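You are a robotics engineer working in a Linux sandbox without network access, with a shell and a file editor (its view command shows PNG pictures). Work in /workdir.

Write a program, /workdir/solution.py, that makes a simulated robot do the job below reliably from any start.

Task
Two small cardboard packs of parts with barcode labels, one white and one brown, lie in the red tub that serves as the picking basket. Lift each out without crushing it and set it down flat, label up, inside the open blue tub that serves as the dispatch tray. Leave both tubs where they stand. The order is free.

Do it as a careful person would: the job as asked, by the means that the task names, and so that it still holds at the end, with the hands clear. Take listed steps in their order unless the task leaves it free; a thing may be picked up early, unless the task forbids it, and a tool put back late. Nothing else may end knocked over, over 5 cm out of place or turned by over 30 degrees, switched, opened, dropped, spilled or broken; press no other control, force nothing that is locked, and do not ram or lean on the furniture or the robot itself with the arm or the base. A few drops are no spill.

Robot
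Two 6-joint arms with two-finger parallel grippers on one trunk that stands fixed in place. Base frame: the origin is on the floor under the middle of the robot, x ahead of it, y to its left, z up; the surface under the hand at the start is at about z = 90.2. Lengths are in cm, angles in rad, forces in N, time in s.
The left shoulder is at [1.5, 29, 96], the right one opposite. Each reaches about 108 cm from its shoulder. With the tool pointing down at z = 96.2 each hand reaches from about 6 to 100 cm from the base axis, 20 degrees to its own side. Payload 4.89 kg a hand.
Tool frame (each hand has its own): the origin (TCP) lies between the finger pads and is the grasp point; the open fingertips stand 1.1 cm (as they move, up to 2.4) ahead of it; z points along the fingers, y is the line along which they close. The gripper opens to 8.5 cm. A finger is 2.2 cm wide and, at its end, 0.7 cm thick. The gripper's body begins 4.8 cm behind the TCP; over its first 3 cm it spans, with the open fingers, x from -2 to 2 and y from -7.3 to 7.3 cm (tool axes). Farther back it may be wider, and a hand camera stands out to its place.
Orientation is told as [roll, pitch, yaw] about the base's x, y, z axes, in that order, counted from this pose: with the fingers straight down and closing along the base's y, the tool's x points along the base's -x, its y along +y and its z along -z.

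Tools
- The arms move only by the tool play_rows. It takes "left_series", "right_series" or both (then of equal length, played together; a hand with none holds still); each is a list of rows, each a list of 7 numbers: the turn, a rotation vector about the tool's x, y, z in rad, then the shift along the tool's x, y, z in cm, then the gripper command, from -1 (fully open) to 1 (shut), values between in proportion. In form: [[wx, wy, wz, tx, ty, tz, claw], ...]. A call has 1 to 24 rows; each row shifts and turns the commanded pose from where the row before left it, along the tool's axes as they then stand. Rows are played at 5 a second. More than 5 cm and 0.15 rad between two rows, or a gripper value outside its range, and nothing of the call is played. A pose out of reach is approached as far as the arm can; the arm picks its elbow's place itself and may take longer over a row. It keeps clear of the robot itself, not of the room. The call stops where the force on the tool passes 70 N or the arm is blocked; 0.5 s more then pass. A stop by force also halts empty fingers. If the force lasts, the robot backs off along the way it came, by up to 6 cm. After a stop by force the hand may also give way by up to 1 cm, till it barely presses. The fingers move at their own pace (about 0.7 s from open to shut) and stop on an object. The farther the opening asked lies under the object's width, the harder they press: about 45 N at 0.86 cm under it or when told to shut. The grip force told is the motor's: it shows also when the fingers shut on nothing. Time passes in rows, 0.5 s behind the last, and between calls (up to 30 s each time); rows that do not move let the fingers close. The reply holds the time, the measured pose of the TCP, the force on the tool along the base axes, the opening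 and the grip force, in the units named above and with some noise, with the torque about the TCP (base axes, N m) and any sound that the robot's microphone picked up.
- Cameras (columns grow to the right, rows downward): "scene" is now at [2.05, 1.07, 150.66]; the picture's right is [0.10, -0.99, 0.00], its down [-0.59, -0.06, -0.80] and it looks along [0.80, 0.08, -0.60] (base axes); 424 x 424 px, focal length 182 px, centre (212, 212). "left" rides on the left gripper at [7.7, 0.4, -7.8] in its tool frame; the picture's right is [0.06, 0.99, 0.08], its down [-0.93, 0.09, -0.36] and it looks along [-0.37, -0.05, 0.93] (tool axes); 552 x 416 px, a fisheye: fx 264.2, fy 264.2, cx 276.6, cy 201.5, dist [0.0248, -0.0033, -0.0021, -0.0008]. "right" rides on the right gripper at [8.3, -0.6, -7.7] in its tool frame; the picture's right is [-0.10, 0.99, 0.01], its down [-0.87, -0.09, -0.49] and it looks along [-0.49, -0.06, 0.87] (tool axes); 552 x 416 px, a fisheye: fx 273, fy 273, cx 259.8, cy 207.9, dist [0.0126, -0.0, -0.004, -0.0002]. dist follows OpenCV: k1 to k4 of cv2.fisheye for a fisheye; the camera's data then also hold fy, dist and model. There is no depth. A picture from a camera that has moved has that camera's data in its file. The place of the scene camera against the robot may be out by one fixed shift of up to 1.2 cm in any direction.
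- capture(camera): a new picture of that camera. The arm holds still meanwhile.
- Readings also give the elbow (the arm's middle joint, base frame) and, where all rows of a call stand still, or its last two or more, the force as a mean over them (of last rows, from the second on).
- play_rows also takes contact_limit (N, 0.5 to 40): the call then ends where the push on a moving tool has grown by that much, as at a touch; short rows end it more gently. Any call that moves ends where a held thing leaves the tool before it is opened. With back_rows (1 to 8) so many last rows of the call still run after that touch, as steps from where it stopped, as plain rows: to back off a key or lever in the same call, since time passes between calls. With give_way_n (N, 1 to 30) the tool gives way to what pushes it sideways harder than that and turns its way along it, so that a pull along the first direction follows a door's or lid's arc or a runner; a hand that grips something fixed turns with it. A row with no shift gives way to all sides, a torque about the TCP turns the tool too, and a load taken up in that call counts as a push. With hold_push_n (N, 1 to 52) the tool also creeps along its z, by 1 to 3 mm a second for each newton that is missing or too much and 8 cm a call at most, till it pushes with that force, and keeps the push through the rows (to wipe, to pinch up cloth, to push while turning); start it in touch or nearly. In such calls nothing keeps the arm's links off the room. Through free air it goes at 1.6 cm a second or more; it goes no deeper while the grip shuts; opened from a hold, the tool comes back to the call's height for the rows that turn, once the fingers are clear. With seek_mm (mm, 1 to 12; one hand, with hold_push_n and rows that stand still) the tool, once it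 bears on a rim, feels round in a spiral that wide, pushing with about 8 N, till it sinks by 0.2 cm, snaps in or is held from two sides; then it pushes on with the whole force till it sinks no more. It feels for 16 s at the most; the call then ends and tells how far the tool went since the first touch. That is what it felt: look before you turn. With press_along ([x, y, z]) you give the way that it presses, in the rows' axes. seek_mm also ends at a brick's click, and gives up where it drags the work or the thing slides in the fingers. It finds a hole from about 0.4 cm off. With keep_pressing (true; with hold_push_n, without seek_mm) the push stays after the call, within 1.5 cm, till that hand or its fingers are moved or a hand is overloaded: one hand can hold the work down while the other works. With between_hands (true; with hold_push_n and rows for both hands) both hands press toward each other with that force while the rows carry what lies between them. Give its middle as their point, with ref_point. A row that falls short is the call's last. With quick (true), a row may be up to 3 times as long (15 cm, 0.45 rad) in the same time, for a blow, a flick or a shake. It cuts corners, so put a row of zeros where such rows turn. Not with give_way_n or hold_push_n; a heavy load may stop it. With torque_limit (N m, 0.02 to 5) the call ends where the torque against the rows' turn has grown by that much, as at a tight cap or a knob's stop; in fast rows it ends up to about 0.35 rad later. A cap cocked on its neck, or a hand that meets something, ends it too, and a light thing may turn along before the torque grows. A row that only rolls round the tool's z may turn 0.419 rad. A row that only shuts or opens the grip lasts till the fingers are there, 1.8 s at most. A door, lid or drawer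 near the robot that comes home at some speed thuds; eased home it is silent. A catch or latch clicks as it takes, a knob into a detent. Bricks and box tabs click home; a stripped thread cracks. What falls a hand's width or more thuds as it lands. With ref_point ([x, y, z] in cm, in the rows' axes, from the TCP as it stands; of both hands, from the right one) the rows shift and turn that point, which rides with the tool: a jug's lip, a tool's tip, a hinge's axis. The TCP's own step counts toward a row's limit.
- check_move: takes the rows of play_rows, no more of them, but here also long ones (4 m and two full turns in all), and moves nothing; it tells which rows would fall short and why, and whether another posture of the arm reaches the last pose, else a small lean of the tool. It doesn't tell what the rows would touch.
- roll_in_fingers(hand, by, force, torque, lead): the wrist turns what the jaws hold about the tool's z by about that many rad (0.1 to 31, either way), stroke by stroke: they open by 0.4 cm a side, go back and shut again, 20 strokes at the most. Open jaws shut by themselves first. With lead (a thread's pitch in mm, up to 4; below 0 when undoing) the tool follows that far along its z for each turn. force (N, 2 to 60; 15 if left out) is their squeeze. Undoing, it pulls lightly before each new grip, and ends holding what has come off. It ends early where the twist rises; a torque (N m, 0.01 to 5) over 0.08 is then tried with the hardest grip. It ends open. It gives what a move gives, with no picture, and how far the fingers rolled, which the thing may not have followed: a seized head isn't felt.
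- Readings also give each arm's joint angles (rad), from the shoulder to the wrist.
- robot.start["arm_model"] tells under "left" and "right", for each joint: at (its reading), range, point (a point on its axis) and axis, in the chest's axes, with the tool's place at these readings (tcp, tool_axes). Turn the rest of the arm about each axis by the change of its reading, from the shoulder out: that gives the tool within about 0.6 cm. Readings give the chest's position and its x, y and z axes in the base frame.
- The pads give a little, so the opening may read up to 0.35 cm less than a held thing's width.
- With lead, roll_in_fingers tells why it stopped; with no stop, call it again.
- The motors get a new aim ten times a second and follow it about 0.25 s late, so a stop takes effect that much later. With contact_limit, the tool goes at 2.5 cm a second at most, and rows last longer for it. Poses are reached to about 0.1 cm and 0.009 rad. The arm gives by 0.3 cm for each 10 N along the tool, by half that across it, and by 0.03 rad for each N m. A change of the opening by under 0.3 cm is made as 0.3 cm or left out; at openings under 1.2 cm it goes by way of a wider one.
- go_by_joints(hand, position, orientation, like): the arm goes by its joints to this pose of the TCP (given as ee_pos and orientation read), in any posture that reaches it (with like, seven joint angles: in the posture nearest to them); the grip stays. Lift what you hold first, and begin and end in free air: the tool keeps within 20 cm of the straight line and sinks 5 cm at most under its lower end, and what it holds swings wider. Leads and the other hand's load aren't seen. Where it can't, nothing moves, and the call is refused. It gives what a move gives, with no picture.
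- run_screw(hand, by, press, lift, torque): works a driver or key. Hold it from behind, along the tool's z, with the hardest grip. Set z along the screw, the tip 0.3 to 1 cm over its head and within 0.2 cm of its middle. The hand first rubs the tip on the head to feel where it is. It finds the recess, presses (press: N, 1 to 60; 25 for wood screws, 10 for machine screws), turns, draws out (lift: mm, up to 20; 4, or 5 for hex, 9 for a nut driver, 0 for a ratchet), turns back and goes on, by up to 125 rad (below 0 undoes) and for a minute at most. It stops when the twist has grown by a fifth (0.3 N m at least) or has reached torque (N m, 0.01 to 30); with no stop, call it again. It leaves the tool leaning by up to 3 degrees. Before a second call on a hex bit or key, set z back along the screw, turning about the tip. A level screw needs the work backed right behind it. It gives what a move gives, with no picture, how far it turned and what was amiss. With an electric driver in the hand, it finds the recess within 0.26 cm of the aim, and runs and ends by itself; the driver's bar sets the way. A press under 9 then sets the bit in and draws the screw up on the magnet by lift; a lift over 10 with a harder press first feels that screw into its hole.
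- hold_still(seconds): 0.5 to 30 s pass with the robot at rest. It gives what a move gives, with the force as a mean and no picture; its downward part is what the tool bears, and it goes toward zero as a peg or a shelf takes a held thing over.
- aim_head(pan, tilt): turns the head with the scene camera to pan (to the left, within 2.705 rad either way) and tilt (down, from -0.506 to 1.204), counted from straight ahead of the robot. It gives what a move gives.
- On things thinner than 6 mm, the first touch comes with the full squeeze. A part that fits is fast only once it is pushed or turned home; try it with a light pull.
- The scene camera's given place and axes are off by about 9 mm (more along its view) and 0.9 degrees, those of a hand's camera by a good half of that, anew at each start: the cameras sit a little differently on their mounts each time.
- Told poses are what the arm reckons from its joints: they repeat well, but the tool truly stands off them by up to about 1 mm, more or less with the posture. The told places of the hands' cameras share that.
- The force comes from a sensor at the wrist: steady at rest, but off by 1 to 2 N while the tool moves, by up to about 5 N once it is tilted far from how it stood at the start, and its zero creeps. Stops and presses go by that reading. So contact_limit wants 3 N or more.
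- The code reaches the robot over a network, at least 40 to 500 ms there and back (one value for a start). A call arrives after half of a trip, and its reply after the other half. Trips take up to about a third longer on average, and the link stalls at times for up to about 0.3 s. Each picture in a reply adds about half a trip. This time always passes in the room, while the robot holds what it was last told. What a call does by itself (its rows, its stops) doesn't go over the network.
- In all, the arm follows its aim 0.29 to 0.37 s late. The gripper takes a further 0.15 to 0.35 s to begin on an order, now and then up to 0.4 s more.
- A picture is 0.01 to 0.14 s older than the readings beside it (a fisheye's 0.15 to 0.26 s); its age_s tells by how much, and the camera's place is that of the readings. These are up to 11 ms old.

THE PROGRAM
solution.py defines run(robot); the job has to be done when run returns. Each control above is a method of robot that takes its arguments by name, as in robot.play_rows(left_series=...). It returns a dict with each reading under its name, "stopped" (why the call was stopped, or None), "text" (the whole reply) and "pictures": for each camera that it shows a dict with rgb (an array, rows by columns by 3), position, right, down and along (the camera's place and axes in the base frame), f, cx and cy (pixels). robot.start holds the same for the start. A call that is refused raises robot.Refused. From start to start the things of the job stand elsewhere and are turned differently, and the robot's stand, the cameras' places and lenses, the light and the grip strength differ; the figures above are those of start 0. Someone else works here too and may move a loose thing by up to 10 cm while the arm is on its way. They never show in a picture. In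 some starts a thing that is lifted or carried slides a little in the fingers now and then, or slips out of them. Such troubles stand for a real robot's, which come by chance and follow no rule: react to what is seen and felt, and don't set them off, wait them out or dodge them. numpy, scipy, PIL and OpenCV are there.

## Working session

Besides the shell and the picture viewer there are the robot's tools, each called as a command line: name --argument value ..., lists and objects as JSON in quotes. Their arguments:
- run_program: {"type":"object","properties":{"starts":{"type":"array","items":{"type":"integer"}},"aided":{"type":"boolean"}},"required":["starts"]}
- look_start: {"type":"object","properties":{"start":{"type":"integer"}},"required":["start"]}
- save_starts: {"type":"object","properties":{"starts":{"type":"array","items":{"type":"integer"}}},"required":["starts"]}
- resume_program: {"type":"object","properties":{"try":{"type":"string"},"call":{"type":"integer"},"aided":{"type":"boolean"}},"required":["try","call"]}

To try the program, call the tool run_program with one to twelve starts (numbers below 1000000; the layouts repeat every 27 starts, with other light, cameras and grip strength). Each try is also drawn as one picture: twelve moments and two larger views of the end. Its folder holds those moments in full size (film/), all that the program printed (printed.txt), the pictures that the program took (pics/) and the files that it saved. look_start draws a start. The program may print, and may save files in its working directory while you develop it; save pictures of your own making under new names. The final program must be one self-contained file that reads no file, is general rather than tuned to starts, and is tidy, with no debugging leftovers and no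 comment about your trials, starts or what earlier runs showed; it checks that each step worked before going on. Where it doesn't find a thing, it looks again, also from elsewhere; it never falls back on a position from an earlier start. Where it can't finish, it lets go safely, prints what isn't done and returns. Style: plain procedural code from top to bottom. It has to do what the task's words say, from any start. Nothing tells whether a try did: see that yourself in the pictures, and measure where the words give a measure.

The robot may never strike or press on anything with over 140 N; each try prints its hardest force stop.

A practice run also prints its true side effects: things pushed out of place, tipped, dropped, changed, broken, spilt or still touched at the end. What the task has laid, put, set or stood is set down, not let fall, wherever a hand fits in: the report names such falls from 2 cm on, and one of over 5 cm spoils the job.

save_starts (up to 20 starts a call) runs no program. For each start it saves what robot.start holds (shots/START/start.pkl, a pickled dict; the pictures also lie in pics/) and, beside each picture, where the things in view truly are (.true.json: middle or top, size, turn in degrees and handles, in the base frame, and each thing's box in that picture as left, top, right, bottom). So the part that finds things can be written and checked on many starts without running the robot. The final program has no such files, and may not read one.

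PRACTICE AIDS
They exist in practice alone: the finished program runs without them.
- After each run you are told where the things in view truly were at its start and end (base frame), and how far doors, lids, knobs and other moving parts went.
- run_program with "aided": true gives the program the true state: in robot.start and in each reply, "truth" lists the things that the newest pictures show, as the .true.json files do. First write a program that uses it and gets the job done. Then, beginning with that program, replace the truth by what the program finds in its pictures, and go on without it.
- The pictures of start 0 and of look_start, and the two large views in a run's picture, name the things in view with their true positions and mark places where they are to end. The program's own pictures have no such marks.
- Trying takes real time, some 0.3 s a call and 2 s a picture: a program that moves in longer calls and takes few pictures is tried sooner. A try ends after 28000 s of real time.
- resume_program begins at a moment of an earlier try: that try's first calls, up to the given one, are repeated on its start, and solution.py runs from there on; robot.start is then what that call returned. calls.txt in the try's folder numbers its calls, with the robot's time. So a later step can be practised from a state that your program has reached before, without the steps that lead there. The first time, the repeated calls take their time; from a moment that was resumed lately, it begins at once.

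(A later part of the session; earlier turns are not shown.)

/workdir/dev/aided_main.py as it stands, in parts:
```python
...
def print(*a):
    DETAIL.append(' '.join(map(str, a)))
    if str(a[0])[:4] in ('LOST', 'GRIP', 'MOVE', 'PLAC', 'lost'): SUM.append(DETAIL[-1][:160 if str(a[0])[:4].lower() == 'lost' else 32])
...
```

```bash
cd /workdir && cat runs/010_start13/printed.txt; grep -v measure_pack runs/010_start13/detail.txt | cut -c1-230
```

```text
   2.3 travel( left ([42.0, 38.0, 130.2],[0.0, 0.0, -1.0]) 4.00) -> None | [41.93, 38.0, 130.18] F=[0.2, 0.4, -0.1] w=8.51 g=0.0
   4.5 travel( right ([42.0, -22.0, 130.2],[0.0, 0.0, -1.0]) 4.00) -> None | [42.06, -22.01, 130.19] F=[0.4, 0.2, 0.1] w=8.51 g=0.2
   7.1 look( scene) -> pic #0 brown[55.5, -2.5, 92.1]/95.0/0 white[54.4, 9.5, 91.8]/95.0/0 tub[51.6, 52.0, 96.3]/4.0/0 tub[54.9, 4.0, 96.3]/95.0/0
   8.7 look( left) -> pic #1 brown[55.5, -2.5, 92.1]/95.0/0 white[54.4, 9.5, 91.8]/95.0/0 tub[51.6, 52.0, 96.3]/4.0/0 tub[54.9, 4.0, 96.3]/95.0/0
  10.5 look( right) -> pic #2 brown[55.5, -2.5, 92.1]/95.0/0 white[54.4, 9.5, 91.8]/95.0/0 tub[51.6, 52.0, 96.3]/4.0/0 tub[54.9, 4.0, 96.3]/95.0/0
  15.5 travel( right ([35.0, -56.0, 126.2],[0.0, 0.0, -1.0]) 4.00) -> None | [34.86, -55.95, 126.18] F=[0.4, 0.5, 0.4] w=8.51 g=0.2
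  18.7 travel( left ([51.94, 50.91, 121.2],[0.0, 0.0, -1.0]) 4.00) -> None | [52.03, 50.87, 121.16] F=[-0.3, 0.0, 0.2] w=8.51 g=0.0
  20.0 look( left) -> pic #3 brown[55.5, -2.5, 92.1]/95.0/0 white[54.4, 9.5, 91.8]/95.0/0 tub[51.6, 52.0, 96.3]/4.0/0
  20.0 see_pack( pic white [51.58, 51.9, 89.78, 0.07] 19.00) -> None 
  20.0 see_pack( pic brown [51.58, 51.9, 89.78, 0.07] 19.00) -> None 
  20.0 look_into( left blue [51.87, 51.91, 90.2, 0.07]) -> True [51.58, 51.9, 90.2, 0.07]
  24.6 travel( left ([53.69, 2.88, 121.2],[0.0, 0.0, -1.0]) 4.00) -> None | [53.8, 2.83, 121.25] F=[0.1, 1.0, 0.0] w=8.51 g=0.0
  25.9 look( left) -> pic #4 brown[55.5, -2.5, 92.1]/95.0/0 white[54.4, 9.5, 91.8]/95.0/0 tub[54.9, 4.0, 96.3]/95.0/0
  25.9 see_pack( pic white [54.97, 2.9, 90.01, 1.66] 19.00) -> white@[54.36, 8.77, 92.75] yaw 94.8 up [0.0, 0.0, 1.0] 
  25.9 see_pack( pic brown [54.97, 2.9, 90.01, 1.66] 19.00) -> brown@[55.42, -3.04, 93.0] yaw 94.8 up [-0.0, 0.0, 1.0] 
  25.9 look_into( left red [54.69, 2.98, 90.2, 1.68]) -> True [54.97, 2.9, 90.2, 1.66]
  25.9 plan_move() -> plan white c=0.0 left c=0.0 p=[54.36, 8.77, 93.5] z=[-0.0, 0.0, -1.0] spot [57.56, 52.31, 92.75] 
  31.7 travel( left ([55.42, -3.04, 113.0],[0.0, 0.0, -1.0]) 4.00) -> None | [55.39, -3.11, 113.05] F=[-0.4, 0.4, 0.3] w=8.51 g=0.0
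  32.9 look( left) -> pic #5 brown[55.5, -2.5, 92.1]/95.0/0 white[54.4, 9.5, 91.8]/95.0/0 tub[54.9, 4.0, 96.3]/95.0/0
  40.3 travel( left ([55.42, -3.04, 113.0],[0.0, 0.0, -1.0]) 4.00) -> None | [55.38, -3.12, 113.06] F=[-0.4, 0.9, -0.1] w=8.51 g=0.1
  41.6 look( left) -> pic #6 brown[55.5, -2.5, 92.1]/95.0/0 white[54.4, 9.5, 91.8]/95.0/0 tub[54.9, 4.0, 96.3]/95.0/0
  45.3 travel( left ([48.88, 0.86, 111.26],[0.37, -0.22, -0.9]) 4.00) -> None | [48.91, 0.87, 111.15] F=[1.2, 0.4, 0.2] w=8.51 g=0.1
  46.5 look( left) -> pic #7 brown[55.5, -2.5, 92.1]/95.0/0 white[54.4, 9.5, 91.8]/95.0/0 tub[54.9, 4.0, 96.3]/95.0/0
  46.5 calibrate( left brown@[55.42, -3.04, 93.0] yaw 94.8 up [-0.0, 0.0, 1.0]) -> None table 89.64 shift [0.03, 0.59, -0.1]
  51.0 travel( left ([51.65, 50.9, 120.64],[0.0, 0.0, -1.0]) 4.00) -> None | [51.66, 50.91, 120.81] F=[-0.4, -0.1, -0.1] w=8.51 g=0.1
  52.2 look( left) -> pic #8 brown[55.5, -2.5, 92.1]/95.0/0 white[54.4, 9.5, 91.8]/95.0/0 tub[51.6, 52.0, 96.3]/4.0/0
  52.2 see_pack( pic white [51.0, 51.89, 89.76, 0.07] 19.00) -> None 
  52.2 see_pack( pic brown [51.0, 51.89, 89.76, 0.07] 19.00) -> None 
  52.2 look_into( left blue [51.58, 51.9, 90.2, 0.07]) -> True [51.0, 51.89, 89.64, 0.07]
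  56.9 travel( left ([53.98, 2.81, 120.64],[0.0, 0.0, -1.0]) 4.00) -> None | [54.1, 2.78, 120.48] F=[-0.1, 0.7, -0.2] w=8.51 g=0.0
  58.1 look( left) -> pic #9 brown[55.5, -2.5, 92.1]/95.0/0 white[54.4, 9.5, 91.8]/95.0/0 tub[54.9, 4.0, 96.3]/95.0/0
  58.1 see_pack( pic white [54.86, 3.43, 89.79, 1.66] 19.00) -> white@[54.41, 9.49, 92.19] yaw 94.6 up [0.0, 0.0, 1.0] 
  58.1 see_pack( pic brown [54.86, 3.43, 89.79, 1.66] 19.00) -> brown@[55.48, -2.53, 92.44] yaw 94.9 up [-0.0, 0.0, 1.0] 
  58.1 look_into( left red [54.97, 2.9, 90.2, 1.66]) -> True [54.86, 3.43, 89.64, 1.66]
  58.1 plan_move() -> plan white c=0.0 left c=0.0 p=[54.41, 9.49, 92.94] z=[-0.0, 0.0, -1.0] spot [56.99, 52.29, 92.19] 
  62.8 travel( left ([54.41, 9.49, 111.64],[-0.0, 0.0, -1.0]) 4.00) -> None | [54.45, 9.51, 111.7] F=[-0.1, -0.2, 0.0] w=8.51 g=0.1
  64.1 look( left) -> pic #10 brown[55.5, -2.5, 92.1]/95.0/0 white[54.4, 9.5, 91.8]/95.0/0 tub[54.9, 4.0, 96.3]/95.0/0
  64.1 see_pack( pic white [54.41, 9.49, 92.19] 15.00) -> white@[54.33, 9.54, 92.19] yaw 94.8 up [0.0, 0.0, 1.0] 
  64.1 still_there( left white 0.70) -> True 
  66.7 move( left ([54.33, 9.54, 98.44],[-0.0, 0.0, -1.0]) 2.50) -> None | [54.35, 9.57, 98.41] F=[-0.2, 0.1, 0.3] w=8.51 g=0.0
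  68.0 look( left) -> pic #11 brown[55.5, -2.5, 92.1]/95.0/0 white[54.4, 9.5, 91.8]/95.0/0 tub[54.9, 4.0, 96.3]/95.0/0 tub[51.6, 52.0, 96.3]/4.0/0
  68.0 see_pack( pic white [54.33, 9.54, 92.19] 8.00) -> white@[54.28, 9.36, 92.19] yaw 95.2 up [-0.0, -0.0, 1.0] 
  68.0 still_there( left white 0.45) -> True 
  70.2 move( left ([54.28, 9.36, 96.94],[-0.0, 0.0, -1.0]) 0.50) -> None | [54.29, 9.32, 96.95] F=[-0.2, 0.3, -0.1] w=8.51 g=0.2
  72.8 move( left ([54.28, 9.36, 92.94],[-0.0, 0.0, -1.0]) 0.50) -> None | [54.3, 9.34, 92.94] F=[0.0, 0.3, 0.3] w=8.51 g=0.1
  74.0 look( left) -> pic #12 brown[55.5, -2.5, 92.1]/95.0/0 white[54.4, 9.5, 91.8]/95.0/0 tub[54.9, 4.0, 96.3]/95.0/0 tub[51.6, 52.0, 96.3]/4.0/0
  74.0 see_pack( pic white [54.28, 9.36, 92.19] 8.00) -> white@[54.28, 9.4, 92.19] yaw 95.2 up [-0.0, -0.0, 1.0] 
  74.0 still_there( left white 0.45) -> True 
  74.0 reach_for( left white ([54.41, 9.49, 92.94],[-0.0, 0.0, -1.0])) -> True 
  76.6 set_opening( left 7.42) -> 0.10 | [54.29, 9.34, 92.94] F=[0.0, 0.2, 0.5] w=7.45 g=0.1
  78.3 set_opening( left 7.08) -> 0.00 | [54.29, 9.34, 92.94] F=[0.1, 0.5, 0.4] w=7.12 g=0.0
  79.9 set_opening( left 6.75) -> 0.00 | [54.29, 9.34, 92.94] F=[-0.5, -0.1, 0.4] w=6.73 g=0.0
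  81.6 set_opening( left 6.42) -> 3.30 | [54.31, 9.34, 92.96] F=[0.5, 0.4, 0.4] w=6.52 g=3.3
  83.0 move( left ([54.31, 9.34, 94.46],[0.0, -0.01, -1.0]) 0.50) -> None | [54.26, 9.34, 94.43] F=[-0.2, 0.2, -2.3] w=6.48 g=2.2
  85.7 move( left ([54.26, 9.34, 111.64],[0.0, -0.01, -1.0]) 2.00) -> None | [54.21, 9.33, 111.58] F=[0.1, 0.3, -2.3] w=6.48 g=3.0
  86.9 look( left) -> pic #13 brown[55.5, -2.5, 92.1]/95.0/0 white[54.2, 9.5, 110.4]/95.0/0 tub[54.9, 4.0, 96.3]/95.0/0
  86.9 held_pack( left white ([-0.07, 0.0, 0.77],[0.0, 0.0, -1.0])) -> ([-0.07, 0.15, 0.87],[0.0, 0.0, -1.0]) 
  92.4 travel( left ([56.92, 52.29, 111.64],[0.0, -0.0, -1.0]) 3.00) -> None | [56.81, 52.32, 111.84] F=[0.0, 0.2, -1.6] w=6.48 g=2.7
  93.6 look( left) -> pic #14 brown[55.5, -2.5, 92.1]/95.0/0 white[56.9, 52.4, 110.7]/5.0/1 tub[51.6, 52.0, 96.3]/4.0/0
  93.6 held_pack( left white ([-0.07, 0.0, 0.77],[0.0, 0.0, -1.0])) -> ([-0.11, 0.11, 0.87],[-0.01, 0.01, -1.0]) 
  96.5 move( left ([56.92, 52.29, 97.06],[0.0, -0.0, -1.0]) 2.00) -> None | [56.93, 52.3, 97.02] F=[-0.4, 0.2, -1.5] w=6.48 g=2.6
 101.2 move( left ([56.92, 52.29, 92.66],[0.0, -0.0, -1.0]) 0.25) -> stopped in row 18 (left hand): the force on the tool changed by as much as was asked; the commanded pose now l | [56.96, 52.33, 92.86] F=[0.1, 0.3, -0.5] w=6.48 
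 102.4 look( left) -> pic #15 brown[55.5, -2.5, 92.1]/95.0/0 white[57.1, 52.3, 91.8]/4.0/0 tub[51.6, 52.0, 96.3]/4.0/0
 102.4 held_pack( left white ([-0.07, 0.0, 0.77],[0.0, 0.0, -1.0])) -> ([-0.11, 0.09, 0.75],[-0.01, 0.01, -1.0]) 
 104.9 set_opening( left 8.00) -> 0.10 | [56.95, 52.33, 92.86] F=[-0.5, 0.3, 0.1] w=8.07 g=0.1
 106.5 move( left ([56.94, 52.35, 96.86],[0.0, -0.0, -1.0]) 1.00) -> None | [56.95, 52.3, 96.88] F=[-0.3, 0.3, -0.3] w=8.07 g=0.0
 108.6 move( left ([56.95, 52.3, 111.64],[0.0, -0.0, -1.0]) 2.50) -> None | [56.94, 52.25, 111.68] F=[-0.4, 0.4, -0.8] w=8.07 g=0.0
 110.4 set_opening( left 8.50) -> 0.00 | [56.94, 52.25, 111.66] F=[0.1, 0.5, -0.7] w=8.51 g=0.0
 111.7 look( left) -> pic #16 brown[55.5, -2.5, 92.1]/95.0/0 white[57.1, 52.3, 91.8]/4.0/0 tub[51.6, 52.0, 96.3]/4.0/0
 111.7 see_pack( pic white [56.99, 52.29, 92.19] 10.00) -> white@[57.03, 52.33, 92.19] yaw 4.1 up [-0.0, -0.0, 1.0] 
 111.7 carry( plan white c=0.0 left c=0.0 p=[54.41, 9.49, 92.94] z=[-0.0, 0.0, -1.0] spot [56.99, 52.29, 92.19]) -> None 
 111.7 plan_move() -> plan brown c=0.0 left c=0.0 p=[55.48, -2.53, 92.94] z=[-0.0, -0.0, -1.0] spot [45.01, 51.49, 92.44] 
 115.9 travel( left ([55.48, -2.53, 111.64],[-0.0, -0.0, -1.0]) 4.00) -> None | [55.67, -2.59, 111.48] F=[-0.5, 0.6, -0.1] w=8.51 g=0.1
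 117.1 look( left) -> pic #17 brown[55.5, -2.5, 92.1]/95.0/0 white[57.1, 52.3, 91.8]/4.0/0 tub[54.9, 4.0, 96.3]/95.0/0
 117.1 see_pack( pic brown [55.48, -2.53, 92.44] 15.00) -> brown@[55.52, -2.44, 92.44] yaw 95.2 up [0.0, 0.0, 1.0] 
 117.1 still_there( left brown 0.70) -> True 
 119.8 move( left ([55.52, -2.44, 98.44],[-0.0, -0.0, -1.0]) 2.50) -> None | [55.56, -2.35, 98.44] F=[-0.6, 0.0, -0.2] w=8.51 g=0.0
 121.0 look( left) -> pic #18 brown[55.5, -2.5, 92.1]/95.0/0 white[57.1, 52.3, 91.8]/4.0/0 tub[54.9, 4.0, 96.3]/95.0/0
 121.0 see_pack( pic brown [55.52, -2.44, 92.44] 8.00) -> brown@[55.6, -2.38, 92.44] yaw 95.1 up [0.0, 0.0, 1.0] 
 121.0 still_there( left brown 0.45) -> True 
 122.9 move( left ([55.6, -2.37, 96.94],[-0.0, -0.0, -1.0]) 0.50) -> None | [55.63, -2.33, 96.95] F=[-0.1, 0.3, 0.1] w=8.51 g=0.1
 125.6 move( left ([55.6, -2.38, 92.94],[-0.0, -0.0, -1.0]) 0.50) -> None | [55.65, -2.41, 92.93] F=[0.0, 0.3, 0.4] w=8.51 g=0.1
 126.9 look( left) -> pic #19 brown[55.5, -2.5, 92.1]/95.0/0 white[57.1, 52.3, 91.8]/4.0/0 tub[54.9, 4.0, 96.3]/95.0/0
 126.9 see_pack( pic brown [55.6, -2.38, 92.44] 8.00) -> brown@[55.65, -2.4, 92.44] yaw 95.1 up [0.0, 0.0, 1.0] 
 126.9 still_there( left brown 0.45) -> True 
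 126.9 reach_for( left brown ([55.48, -2.53, 92.94],[-0.0, -0.0, -1.0])) -> True 
 129.4 set_opening( left 6.92) -> 0.00 | [55.65, -2.41, 92.92] F=[0.1, 0.3, 0.3] w=6.92 g=0.0
 131.1 set_opening( left 6.58) -> 0.00 | [55.65, -2.41, 92.92] F=[0.0, -0.1, 0.8] w=6.63 g=0.0
 132.8 set_opening( left 6.25) -> 0.00 | [55.65, -2.41, 92.92] F=[-0.2, 0.0, 0.4] w=6.23 g=0.0
 134.4 set_opening( left 5.92) -> 2.20 | [55.65, -2.41, 92.93] F=[-0.1, 0.0, 0.5] w=6.0 g=2.2
 135.9 move( left ([55.65, -2.41, 94.43],[0.0, 0.0, -1.0]) 0.50) -> None | [55.63, -2.4, 94.39] F=[-0.4, 0.4, -1.3] w=6.0 g=2.3
 138.5 move( left ([55.63, -2.4, 111.64],[-0.0, -0.0, -1.0]) 2.00) -> None | [55.56, -2.44, 111.68] F=[-0.5, 0.5, -1.0] w=6.0 g=2.2
 139.8 look( left) -> pic #20 brown[55.6, -2.5, 110.8]/95.0/0 white[57.1, 52.3, 91.8]/4.0/0 tub[54.9, 4.0, 96.3]/95.0/0
 139.8 held_pack( left brown ([0.01, -0.0, 0.49],[0.0, 0.0, -1.0])) -> ([-0.08, 0.17, 0.59],[-0.0, 0.0, -1.0]) 
 153.9 travel( left ([45.0, 51.49, 111.64],[-0.0, -0.0, -1.0]) 3.00) -> None | [44.9, 51.44, 111.68] F=[0.3, 0.1, -0.9] w=6.0 g=1.8
 155.1 look( left) -> pic #21 brown[44.8, 51.4, 110.8]/4.0/0 white[57.1, 52.3, 91.8]/4.0/0 tub[51.6, 52.0, 96.3]/4.0/0
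 155.1 held_pack( left brown ([0.01, -0.0, 0.49],[0.0, 0.0, -1.0])) -> ([-0.13, 0.15, 0.61],[-0.01, -0.0, -1.0]) 
 158.0 move( left ([45.0, 51.49, 97.05],[-0.0, -0.0, -1.0]) 2.00) -> None | [44.95, 51.48, 97.06] F=[0.1, -0.2, -0.8] w=6.0 g=1.8
 162.5 move( left ([45.0, 51.49, 92.63],[-0.0, -0.0, -1.0]) 0.25) -> stopped in row 18 (left hand): the force on the tool changed by as much as was asked; the commanded pose now l | [44.98, 51.53, 92.84] F=[-0.3, 0.6, -0.7] w=5.97
 163.8 look( left) -> pic #22 brown[44.9, 51.5, 92.3]/4.0/0 white[57.1, 52.3, 91.8]/4.0/0 tub[51.6, 52.0, 96.3]/4.0/0
 163.8 held_pack( left brown ([0.01, -0.0, 0.49],[0.0, 0.0, -1.0])) -> ([-0.07, 0.15, 0.23],[0.01, 0.01, -1.0]) 
 166.2 set_opening( left 7.50) -> 0.00 | [44.98, 51.52, 92.85] F=[-0.3, 0.3, -0.3] w=7.56 g=0.0
 168.1 move( left ([44.98, 51.54, 96.85],[0.0, -0.0, -1.0]) 1.00) -> None | [44.94, 51.52, 96.86] F=[0.0, 0.5, -0.5] w=7.56 g=0.1
 170.1 move( left ([44.94, 51.52, 111.64],[0.0, -0.0, -1.0]) 2.50) -> None | [44.99, 51.5, 111.64] F=[-0.2, 0.1, -0.5] w=7.56 g=0.0
 172.1 set_opening( left 8.50) -> 0.10 | [44.98, 51.5, 111.63] F=[0.0, 0.1, -0.6] w=8.51 g=0.1
 173.3 look( left) -> pic #23 brown[44.9, 51.6, 92.1]/4.0/0 white[57.1, 52.3, 91.8]/4.0/0 tub[51.6, 52.0, 96.3]/4.0/0
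 173.3 see_pack( pic brown [45.01, 51.49, 92.44] 10.00) -> brown@[44.7, 51.44, 92.44] yaw 4.8 up [-0.0, 0.0, 1.0] 
 173.3 carry( plan brown c=0.0 left c=0.0 p=[55.48, -2.53, 92.94] z=[-0.0, -0.0, -1.0] spot [45.01, 51.49, 92.44]) -> None 
 177.3 travel( left ([51.07, 50.9, 120.64],[0.0, 0.0, -1.0]) 4.00) -> None | [51.08, 50.83, 120.6] F=[-0.3, 0.4, -0.5] w=8.51 g=0.0
 178.5 look( left) -> pic #24 brown[44.9, 51.6, 92.1]/4.0/0 white[57.1, 52.3, 91.8]/4.0/0 tub[51.6, 52.0, 96.3]/4.0/0
 178.5 see_pack( pic white [51.02, 51.86, 89.73, 0.07] 19.00) -> white@[57.07, 52.38, 92.19] yaw 3.9 up [-0.0, 0.0, 1.0] 
 178.5 see_pack( pic brown [51.02, 51.86, 89.73, 0.07] 19.00) -> brown@[44.79, 51.61, 92.44] yaw 2.6 up [0.0, 0.0, 1.0] 
 178.5 look_into( left blue [51.0, 51.89, 89.64, 0.07]) -> True [51.02, 51.86, 89.64, 0.07]
```

```bash
cd /workdir && cat > dev/summ.py <<'E'
import sys,re,glob,pickle
from lib import *
for d in sorted(glob.glob(f'/workdir/runs/{sys.argv[1]}_*'),key=lambda s:int(s.split('start')[-1])):
    try: T=open(d+'/detail.txt').read()
    except Exception: print(d,'no detail'); continue
    L=pickle.load(open(d+'/log.pkl','rb'))
    tz=[t['foot_top_z'][0] for e in L for t in e['truth'] if t['name']=='storage tub']
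    cal=re.findall(r'calibrate\( (\w).*table ([\d.]+) shift (.*)',T)
    s=d.split('/')[-1]+' '+' '.join(f'{h} dz={float(z)-(tz[0] if tz else 0):.2f} {sh}' for h,z,sh in cal)
    grips=[]
    for m in re.finditer(r'set_opening\( \w+ ([\d.]+)\) -> ([\d.]+)',T):
        w=float(m[1])
        if 6.2<w<6.5 and float(m[2])>0.5 or w<6.0: grips.append(f'{m[1]}:{m[2][:3]}')
    s+=' grips '+' '.join(grips)+f" moved={T.count('still_there')and len(re.findall(r'still_there.*-> False',T))} nudges={T.count('plan_nudge')} looks={len(L)}"
    print(s)
    for l in open(d+'/printed.txt').read().splitlines(): print('     ',l[:200])
E
```

```text
(no output)
```

run_program --starts '[1,12,31,29,3,5,8,9,11,0]' --aided true

```text
start 1: the program ran to its end; ended at 212 s after 134 calls; force stops 0; side effects: none; picture: runs/011_start1/film.png
truly, at the start (base frame, cm): o-rings box middle [64.8, 42.1, 93.0], turned 112.0 degrees; tub blue top [52.5, -6.5, 90.5], turned 105.0 degrees; cup hooks box middle [60.4, 53.3, 92.7], turned 112.0 degrees; storage tub middle [52.3, -6.0, 97.2], turned 105.0 degrees; storage tub middle [62.4, 48.1, 97.2], turned 112.0 degrees
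truly, at the end (base frame, cm): o-rings box middle [54.1, -12.8, 93.0], turned 104.0 degrees; tub blue top [52.5, -6.5, 90.5], turned 105.0 degrees; cup hooks box middle [51.0, -0.5, 92.7], turned 104.0 degrees; storage tub middle [52.3, -6.0, 97.2], turned 105.0 degrees; kraft paper roll middle [56.2, -64.0, 102.2], turned 94.0 degrees
Trouble: the white pack does not show in the fingers

start 12: the program ran to its end; ended at 217 s after 128 calls; force stops 0; side effects: none; picture: runs/011_start12/film.png
truly, at the start (base frame, cm): o-rings box middle [47.7, 25.0, 91.9], turned -78.0 degrees; tub blue top [57.1, -18.6, 89.4], turned 105.0 degrees; cup hooks box middle [50.3, 13.3, 91.7], turned -78.0 degrees; storage tub middle [57.0, -18.1, 96.2], turned 105.0 degrees; storage tub middle [49.1, 18.7, 96.2], turned -78.0 degrees; twine offcut middle [87.1, 30.2, 89.3]
truly, at the end (base frame, cm): o-rings box middle [55.7, -13.1, 91.9], turned -75.0 degrees; tub blue top [57.1, -18.6, 89.4], turned 105.0 degrees; cup hooks box middle [58.7, -24.4, 91.7], turned -75.0 degrees; storage tub middle [57.0, -18.1, 96.2], turned 105.0 degrees

start 31: the program ran to its end; ended at 197 s after 113 calls; force stops 0; side effects: none; picture: runs/011_start31/film.png
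truly, at the start (base frame, cm): o-rings box middle [61.0, -22.9, 93.1], turned 104.0 degrees; tub blue top [53.2, 42.8, 90.6], turned 124.0 degrees; cup hooks box middle [58.2, -11.2, 92.9], turned 104.0 degrees; storage tub middle [59.5, -16.5, 97.4], turned 104.0 degrees; storage tub middle [52.9, 43.2, 97.4], turned 124.0 degrees
truly, at the end (base frame, cm): o-rings box middle [56.5, 38.0, 93.1], turned -57.0 degrees; tub blue top [53.2, 42.8, 90.6], turned 124.0 degrees; cup hooks box middle [49.9, 47.7, 92.9], turned 123.0 degrees; storage tub middle [52.9, 43.2, 97.4], turned 124.0 degrees; kraft paper roll middle [66.8, -66.8, 102.3], turned 128.0 degrees

start 29: the program ran to its end; ended at 162 s after 99 calls; force stops 0; side effects: none; picture: runs/011_start29/film.png
truly, at the start (base frame, cm): o-rings box middle [64.7, -10.6, 92.4], turned 106.0 degrees; tub blue top [50.0, 37.5, 89.9], turned 77.0 degrees; cup hooks box middle [61.4, 1.0, 92.1], turned 106.0 degrees; storage tub middle [50.1, 37.9, 96.6], turned 77.0 degrees; storage tub middle [62.9, -4.3, 96.6], turned 106.0 degrees; kraft paper roll middle [70.2, -62.0, 101.6], turned 78.0 degrees
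truly, at the end (base frame, cm): o-rings box middle [48.6, 31.4, 92.4], turned 77.0 degrees; tub blue top [50.0, 37.5, 89.9], turned 77.0 degrees; cup hooks box middle [51.5, 43.4, 92.1], turned 77.0 degrees; storage tub middle [50.1, 37.9, 96.6], turned 77.0 degrees; kraft paper roll middle [70.2, -62.0, 101.6], turned 78.0 degrees

start 3: the program ran to its end; ended at 225 s after 116 calls; force stops 0; side effects: none; picture: runs/011_start3/film.png
truly, at the start (base frame, cm): o-rings box middle [51.3, -4.9, 92.0], turned 100.0 degrees; cup hooks box middle [49.2, 6.9, 91.8], turned 100.0 degrees; storage tub middle [50.2, 1.5, 96.3], turned 100.0 degrees; storage tub middle [41.8, 65.7, 96.3], turned 156.0 degrees
truly, at the end (base frame, cm): cup hooks box middle [45.0, 6.9, 91.8], turned 99.0 degrees; storage tub middle [50.2, 1.5, 96.3], turned 100.0 degrees; kraft paper roll middle [63.5, -49.2, 101.2], turned 122.0 degrees
Trouble: the fingers do not fit round a pack
Trouble: the fingers do not fit round a pack
Trouble: the fingers do not fit round a pack
Trouble: the fingers do not fit round a pack
Trouble: the fingers do not fit round a pack
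Trouble: the fingers do not fit round a pack
Not done: the white pack has not been set down label up in the blue tub.
Not done: the brown pack has not been set down label up in the blue tub.

start 5: the program ran to its end; ended at 166 s after 103 calls; force stops 0; side effects: none; picture: runs/011_start5/film.png
truly, at the start (base frame, cm): o-rings box middle [56.1, -2.8, 93.4], turned 85.0 degrees; tub blue top [66.9, 59.7, 90.9], turned -16.0 degrees; cup hooks box middle [57.2, 9.1, 93.1], turned 85.0 degrees; storage tub middle [56.7, 3.6, 97.6], turned 85.0 degrees; storage tub middle [67.4, 59.6, 97.6], turned -16.0 degrees
truly, at the end (base frame, cm): o-rings box middle [61.1, 61.5, 93.4], turned -16.0 degrees; tub blue top [66.9, 59.7, 90.9], turned -16.0 degrees; cup hooks box middle [72.5, 58.1, 93.1], turned -16.0 degrees; storage tub middle [67.4, 59.6, 97.6], turned -16.0 degrees; twine offcut middle [89.0, 46.8, 90.7]; kraft paper roll middle [70.9, -50.4, 102.6], turned 79.0 degrees

start 8: the program ran to its end; ended at 185 s after 100 calls; force stops 0; side effects: none; picture: runs/011_start8/film.png
truly, at the start (base frame, cm): o-rings box middle [53.8, 43.7, 92.8], turned -33.0 degrees; tub blue top [60.8, -25.2, 90.3], turned -79.0 degrees; cup hooks box middle [63.9, 37.2, 92.5], turned -33.0 degrees; storage tub middle [59.3, 40.2, 97.0], turned -33.0 degrees; storage tub middle [60.9, -25.7, 97.0], turned -79.0 degrees
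truly, at the end (base frame, cm): o-rings box middle [62.1, -31.2, 92.8], turned 103.0 degrees; tub blue top [60.8, -25.2, 90.3], turned -79.0 degrees; cup hooks box middle [59.9, -19.1, 92.5], turned 101.0 degrees; storage tub middle [60.9, -25.7, 97.0], turned -79.0 degrees

start 9: the program ran to its end; ended at 722 s after 443 calls; force stops 6, the hardest at 106 N; side effects: none; picture: runs/011_start9/film.png
truly, at the start (base frame, cm): o-rings box middle [51.6, 38.5, 92.9], turned 25.0 degrees; tub blue top [47.5, -4.6, 90.4], turned 108.0 degrees; cup hooks box middle [62.5, 43.5, 92.6], turned 25.0 degrees; storage tub middle [47.4, -4.1, 97.1], turned 108.0 degrees; storage tub middle [57.5, 41.2, 97.1], turned 25.0 degrees; twine length middle [88.5, 59.8, 90.3]
truly, at the end (base frame, cm): o-rings box middle [51.6, 38.5, 92.9], turned 25.0 degrees; tub blue top [47.5, -4.6, 90.4], turned 108.0 degrees; cup hooks box middle [62.5, 43.5, 92.6], turned 25.0 degrees; kraft paper roll middle [51.0, -54.4, 102.1], turned 58.0 degrees; narrow hooks carton middle [96.0, 2.3, 147.3], turned 89.0 degrees; taped carton middle [104.6, 27.6, 146.3], turned 86.0 degrees; twine offcut middle [90.0, 32.7, 90.2]; storage tub middle [57.5, 41.2, 97.1], turned 25.0 degrees; storage tub middle [47.4, -4.1, 97.1], turned 108.0 degrees
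Trouble: the left hand was stopped on its way: stopped in row 2 (left hand): the force on the tool passed its limit at 92 N (the readings are from after the stop); the commanded pose is now the measured one
Trouble: the left hand was stopped on its way: stopped in row 24 (left hand): the force on the tool passed its limit at 82 N (the readings are from after the stop); the commanded pose is now the measured one
Trouble: the left hand was stopped on its way: stopped in row 2 (left hand): the force on the tool passed its limit at 97 N (the readings are from after the stop); the commanded pose is now the measured one
Trouble: the left hand was stopped on its way: stopped in row 24 (left hand): the force on the tool passed its limit at 106 N (the readings are from after the stop); the commanded pose is now the measured one
Trouble: the left hand was stopped on its way: stopped in row 24 (left hand): the force on the tool passed its limit at 77 N (the readings are from after the stop); the commanded pose is now the measured one
Trouble: the left hand was stopped on its way: stopped in row 2 (left hand): the force on the tool passed its limit at 88 N (the readings are from after the stop); the commanded pose is now the measured one
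Not done: the white pack has not been set down label up in the blue tub.
Not done: the brown pack has not been set down label up in the blue tub.

start 11: the program ran to its end; ended at 257 s after 160 calls; force stops 0; side effects: none; picture: runs/011_start11/film.png
truly, at the start (base frame, cm): o-rings box middle [50.8, 48.6, 92.6], turned -80.0 degrees; tub blue top [57.4, 2.9, 90.1], turned 88.0 degrees; cup hooks box middle [52.9, 36.8, 92.4], turned -80.0 degrees; storage tub middle [57.5, 3.4, 96.9], turned 88.0 degrees; storage tub middle [52.0, 42.2, 96.9], turned -80.0 degrees
truly, at the end (base frame, cm): o-rings box middle [57.3, -3.8, 92.6], turned 88.0 degrees; tub blue top [57.4, 2.9, 90.1], turned 88.0 degrees; cup hooks box middle [57.8, 9.4, 92.4], turned 88.0 degrees; storage tub middle [57.5, 3.4, 96.9], turned 88.0 degrees; kraft paper roll middle [64.7, -57.0, 101.8], turned 136.0 degrees
Trouble: the brown pack is not where it was
Trouble: the brown pack is not where it was
Trouble: the brown pack is not where it was

start 0: the program ran to its end; ended at 172 s after 109 calls; force stops 0; side effects: none; picture: runs/011_start0/film.png
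truly, at the start (base frame, cm): o-rings box middle [56.0, -28.0, 93.0], turned 81.0 degrees; tub blue top [66.1, 22.9, 90.5], turned -28.0 degrees; cup hooks box middle [57.8, -16.1, 92.7], turned 81.0 degrees; storage tub middle [57.0, -21.5, 97.2], turned 81.0 degrees; storage tub middle [66.6, 22.6, 97.2], turned -28.0 degrees
truly, at the end (base frame, cm): o-rings box middle [71.0, 20.1, 93.0], turned 152.0 degrees; tub blue top [66.1, 22.9, 90.5], turned -28.0 degrees; cup hooks box middle [60.9, 25.6, 92.7], turned 152.0 degrees; storage tub middle [66.6, 22.6, 97.2], turned -28.0 degrees; kraft paper roll middle [52.4, -73.6, 102.2], turned 116.0 degrees; twine offcut middle [92.5, 29.7, 90.4]
```

```bash
cd /workdir/dev && python3 summ.py 011
```

```text
011_start0 l dz=0.17 [-0.52, 0.52, 0.08] grips 5.92:2.9 6.39:3.7 moved=1 nudges=0 looks=28
011_start1 l dz=0.06 [0.6, 0.33, -0.49] grips 6.42:1.6 6.42:1.1 6.39:0.9 6.37:2.4 5.92:1.4 5.89:1.4 5.87:2.4 moved=0 nudges=0 looks=31
      Trouble: the white pack does not show in the fingers
011_start3 l dz=0.13 [-0.35, 0.15, -0.86] grips 5.92:2.1 moved=1 nudges=6 looks=30
      Trouble: the fingers do not fit round a pack
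      Trouble: the fingers do not fit round a pack
      Trouble: the fingers do not fit round a pack
      Trouble: the fingers do not fit round a pack
      Trouble: the fingers do not fit round a pack
      Trouble: the fingers do not fit round a pack
      Not done: the white pack has not been set down label up in the blue tub.
      Not done: the brown pack has not been set down label up in the blue tub.
011_start5 l dz=0.11 [0.13, 0.1, -0.35] grips 6.42:2.4 5.92:1.3 5.89:0.9 5.87:3.1 moved=0 nudges=0 looks=25
011_start8 l dz=0.14 [-0.08, -0.1, -0.59] grips 6.42:2.2 5.92:3.5 moved=0 nudges=0 looks=25
011_start9 l dz=0.45 [-0.1, -0.03, -0.05] grips  moved=0 nudges=0 looks=135
      Trouble: the left hand was stopped on its way: stopped in row 2 (left hand): the force on the tool passed its limit at 92 N (the readings are from after the stop); the commanded pose is now the measur
      Trouble: the left hand was stopped on its way: stopped in row 24 (left hand): the force on the tool passed its limit at 82 N (the readings are from after the stop); the commanded pose is now the measu
      Trouble: the left hand was stopped on its way: stopped in row 2 (left hand): the force on the tool passed its limit at 97 N (the readings are from after the stop); the commanded pose is now the measur
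      Trouble: the left hand was stopped on its way: stopped in row 24 (left hand): the force on the tool passed its limit at 106 N (the readings are from after the stop); the commanded pose is now the meas
      Trouble: the left hand was stopped on its way: stopped in row 24 (left hand): the force on the tool passed its limit at 77 N (the readings are from after the stop); the commanded pose is now the measu
      Trouble: the left hand was stopped on its way: stopped in row 2 (left hand): the force on the tool passed its limit at 88 N (the readings are from after the stop); the commanded pose is now the measur
      Not done: the white pack has not been set down label up in the blue tub.
      Not done: the brown pack has not been set down label up in the blue tub.
011_start11 l dz=0.13 [0.43, 0.2, -0.24] grips 6.42:1.6 5.92:1.6 moved=0 nudges=0 looks=43
      Trouble: the brown pack is not where it was
      Trouble: the brown pack is not where it was
      Trouble: the brown pack is not where it was
011_start12 r dz=0.22 [0.1, 0.39, 0.11] grips 5.92:3.7 6.42:3.5 moved=1 nudges=1 looks=33
011_start29 l dz=0.32 [0.93, 0.41, -0.63] grips 6.42:2.7 5.92:2.0 moved=0 nudges=0 looks=25
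011_start31 l dz=0.17 [0.36, 0.42, 0.23] grips 6.42:2.0 5.92:1.5 5.89:0.9 5.87:2.4 moved=1 nudges=0 looks=28
```

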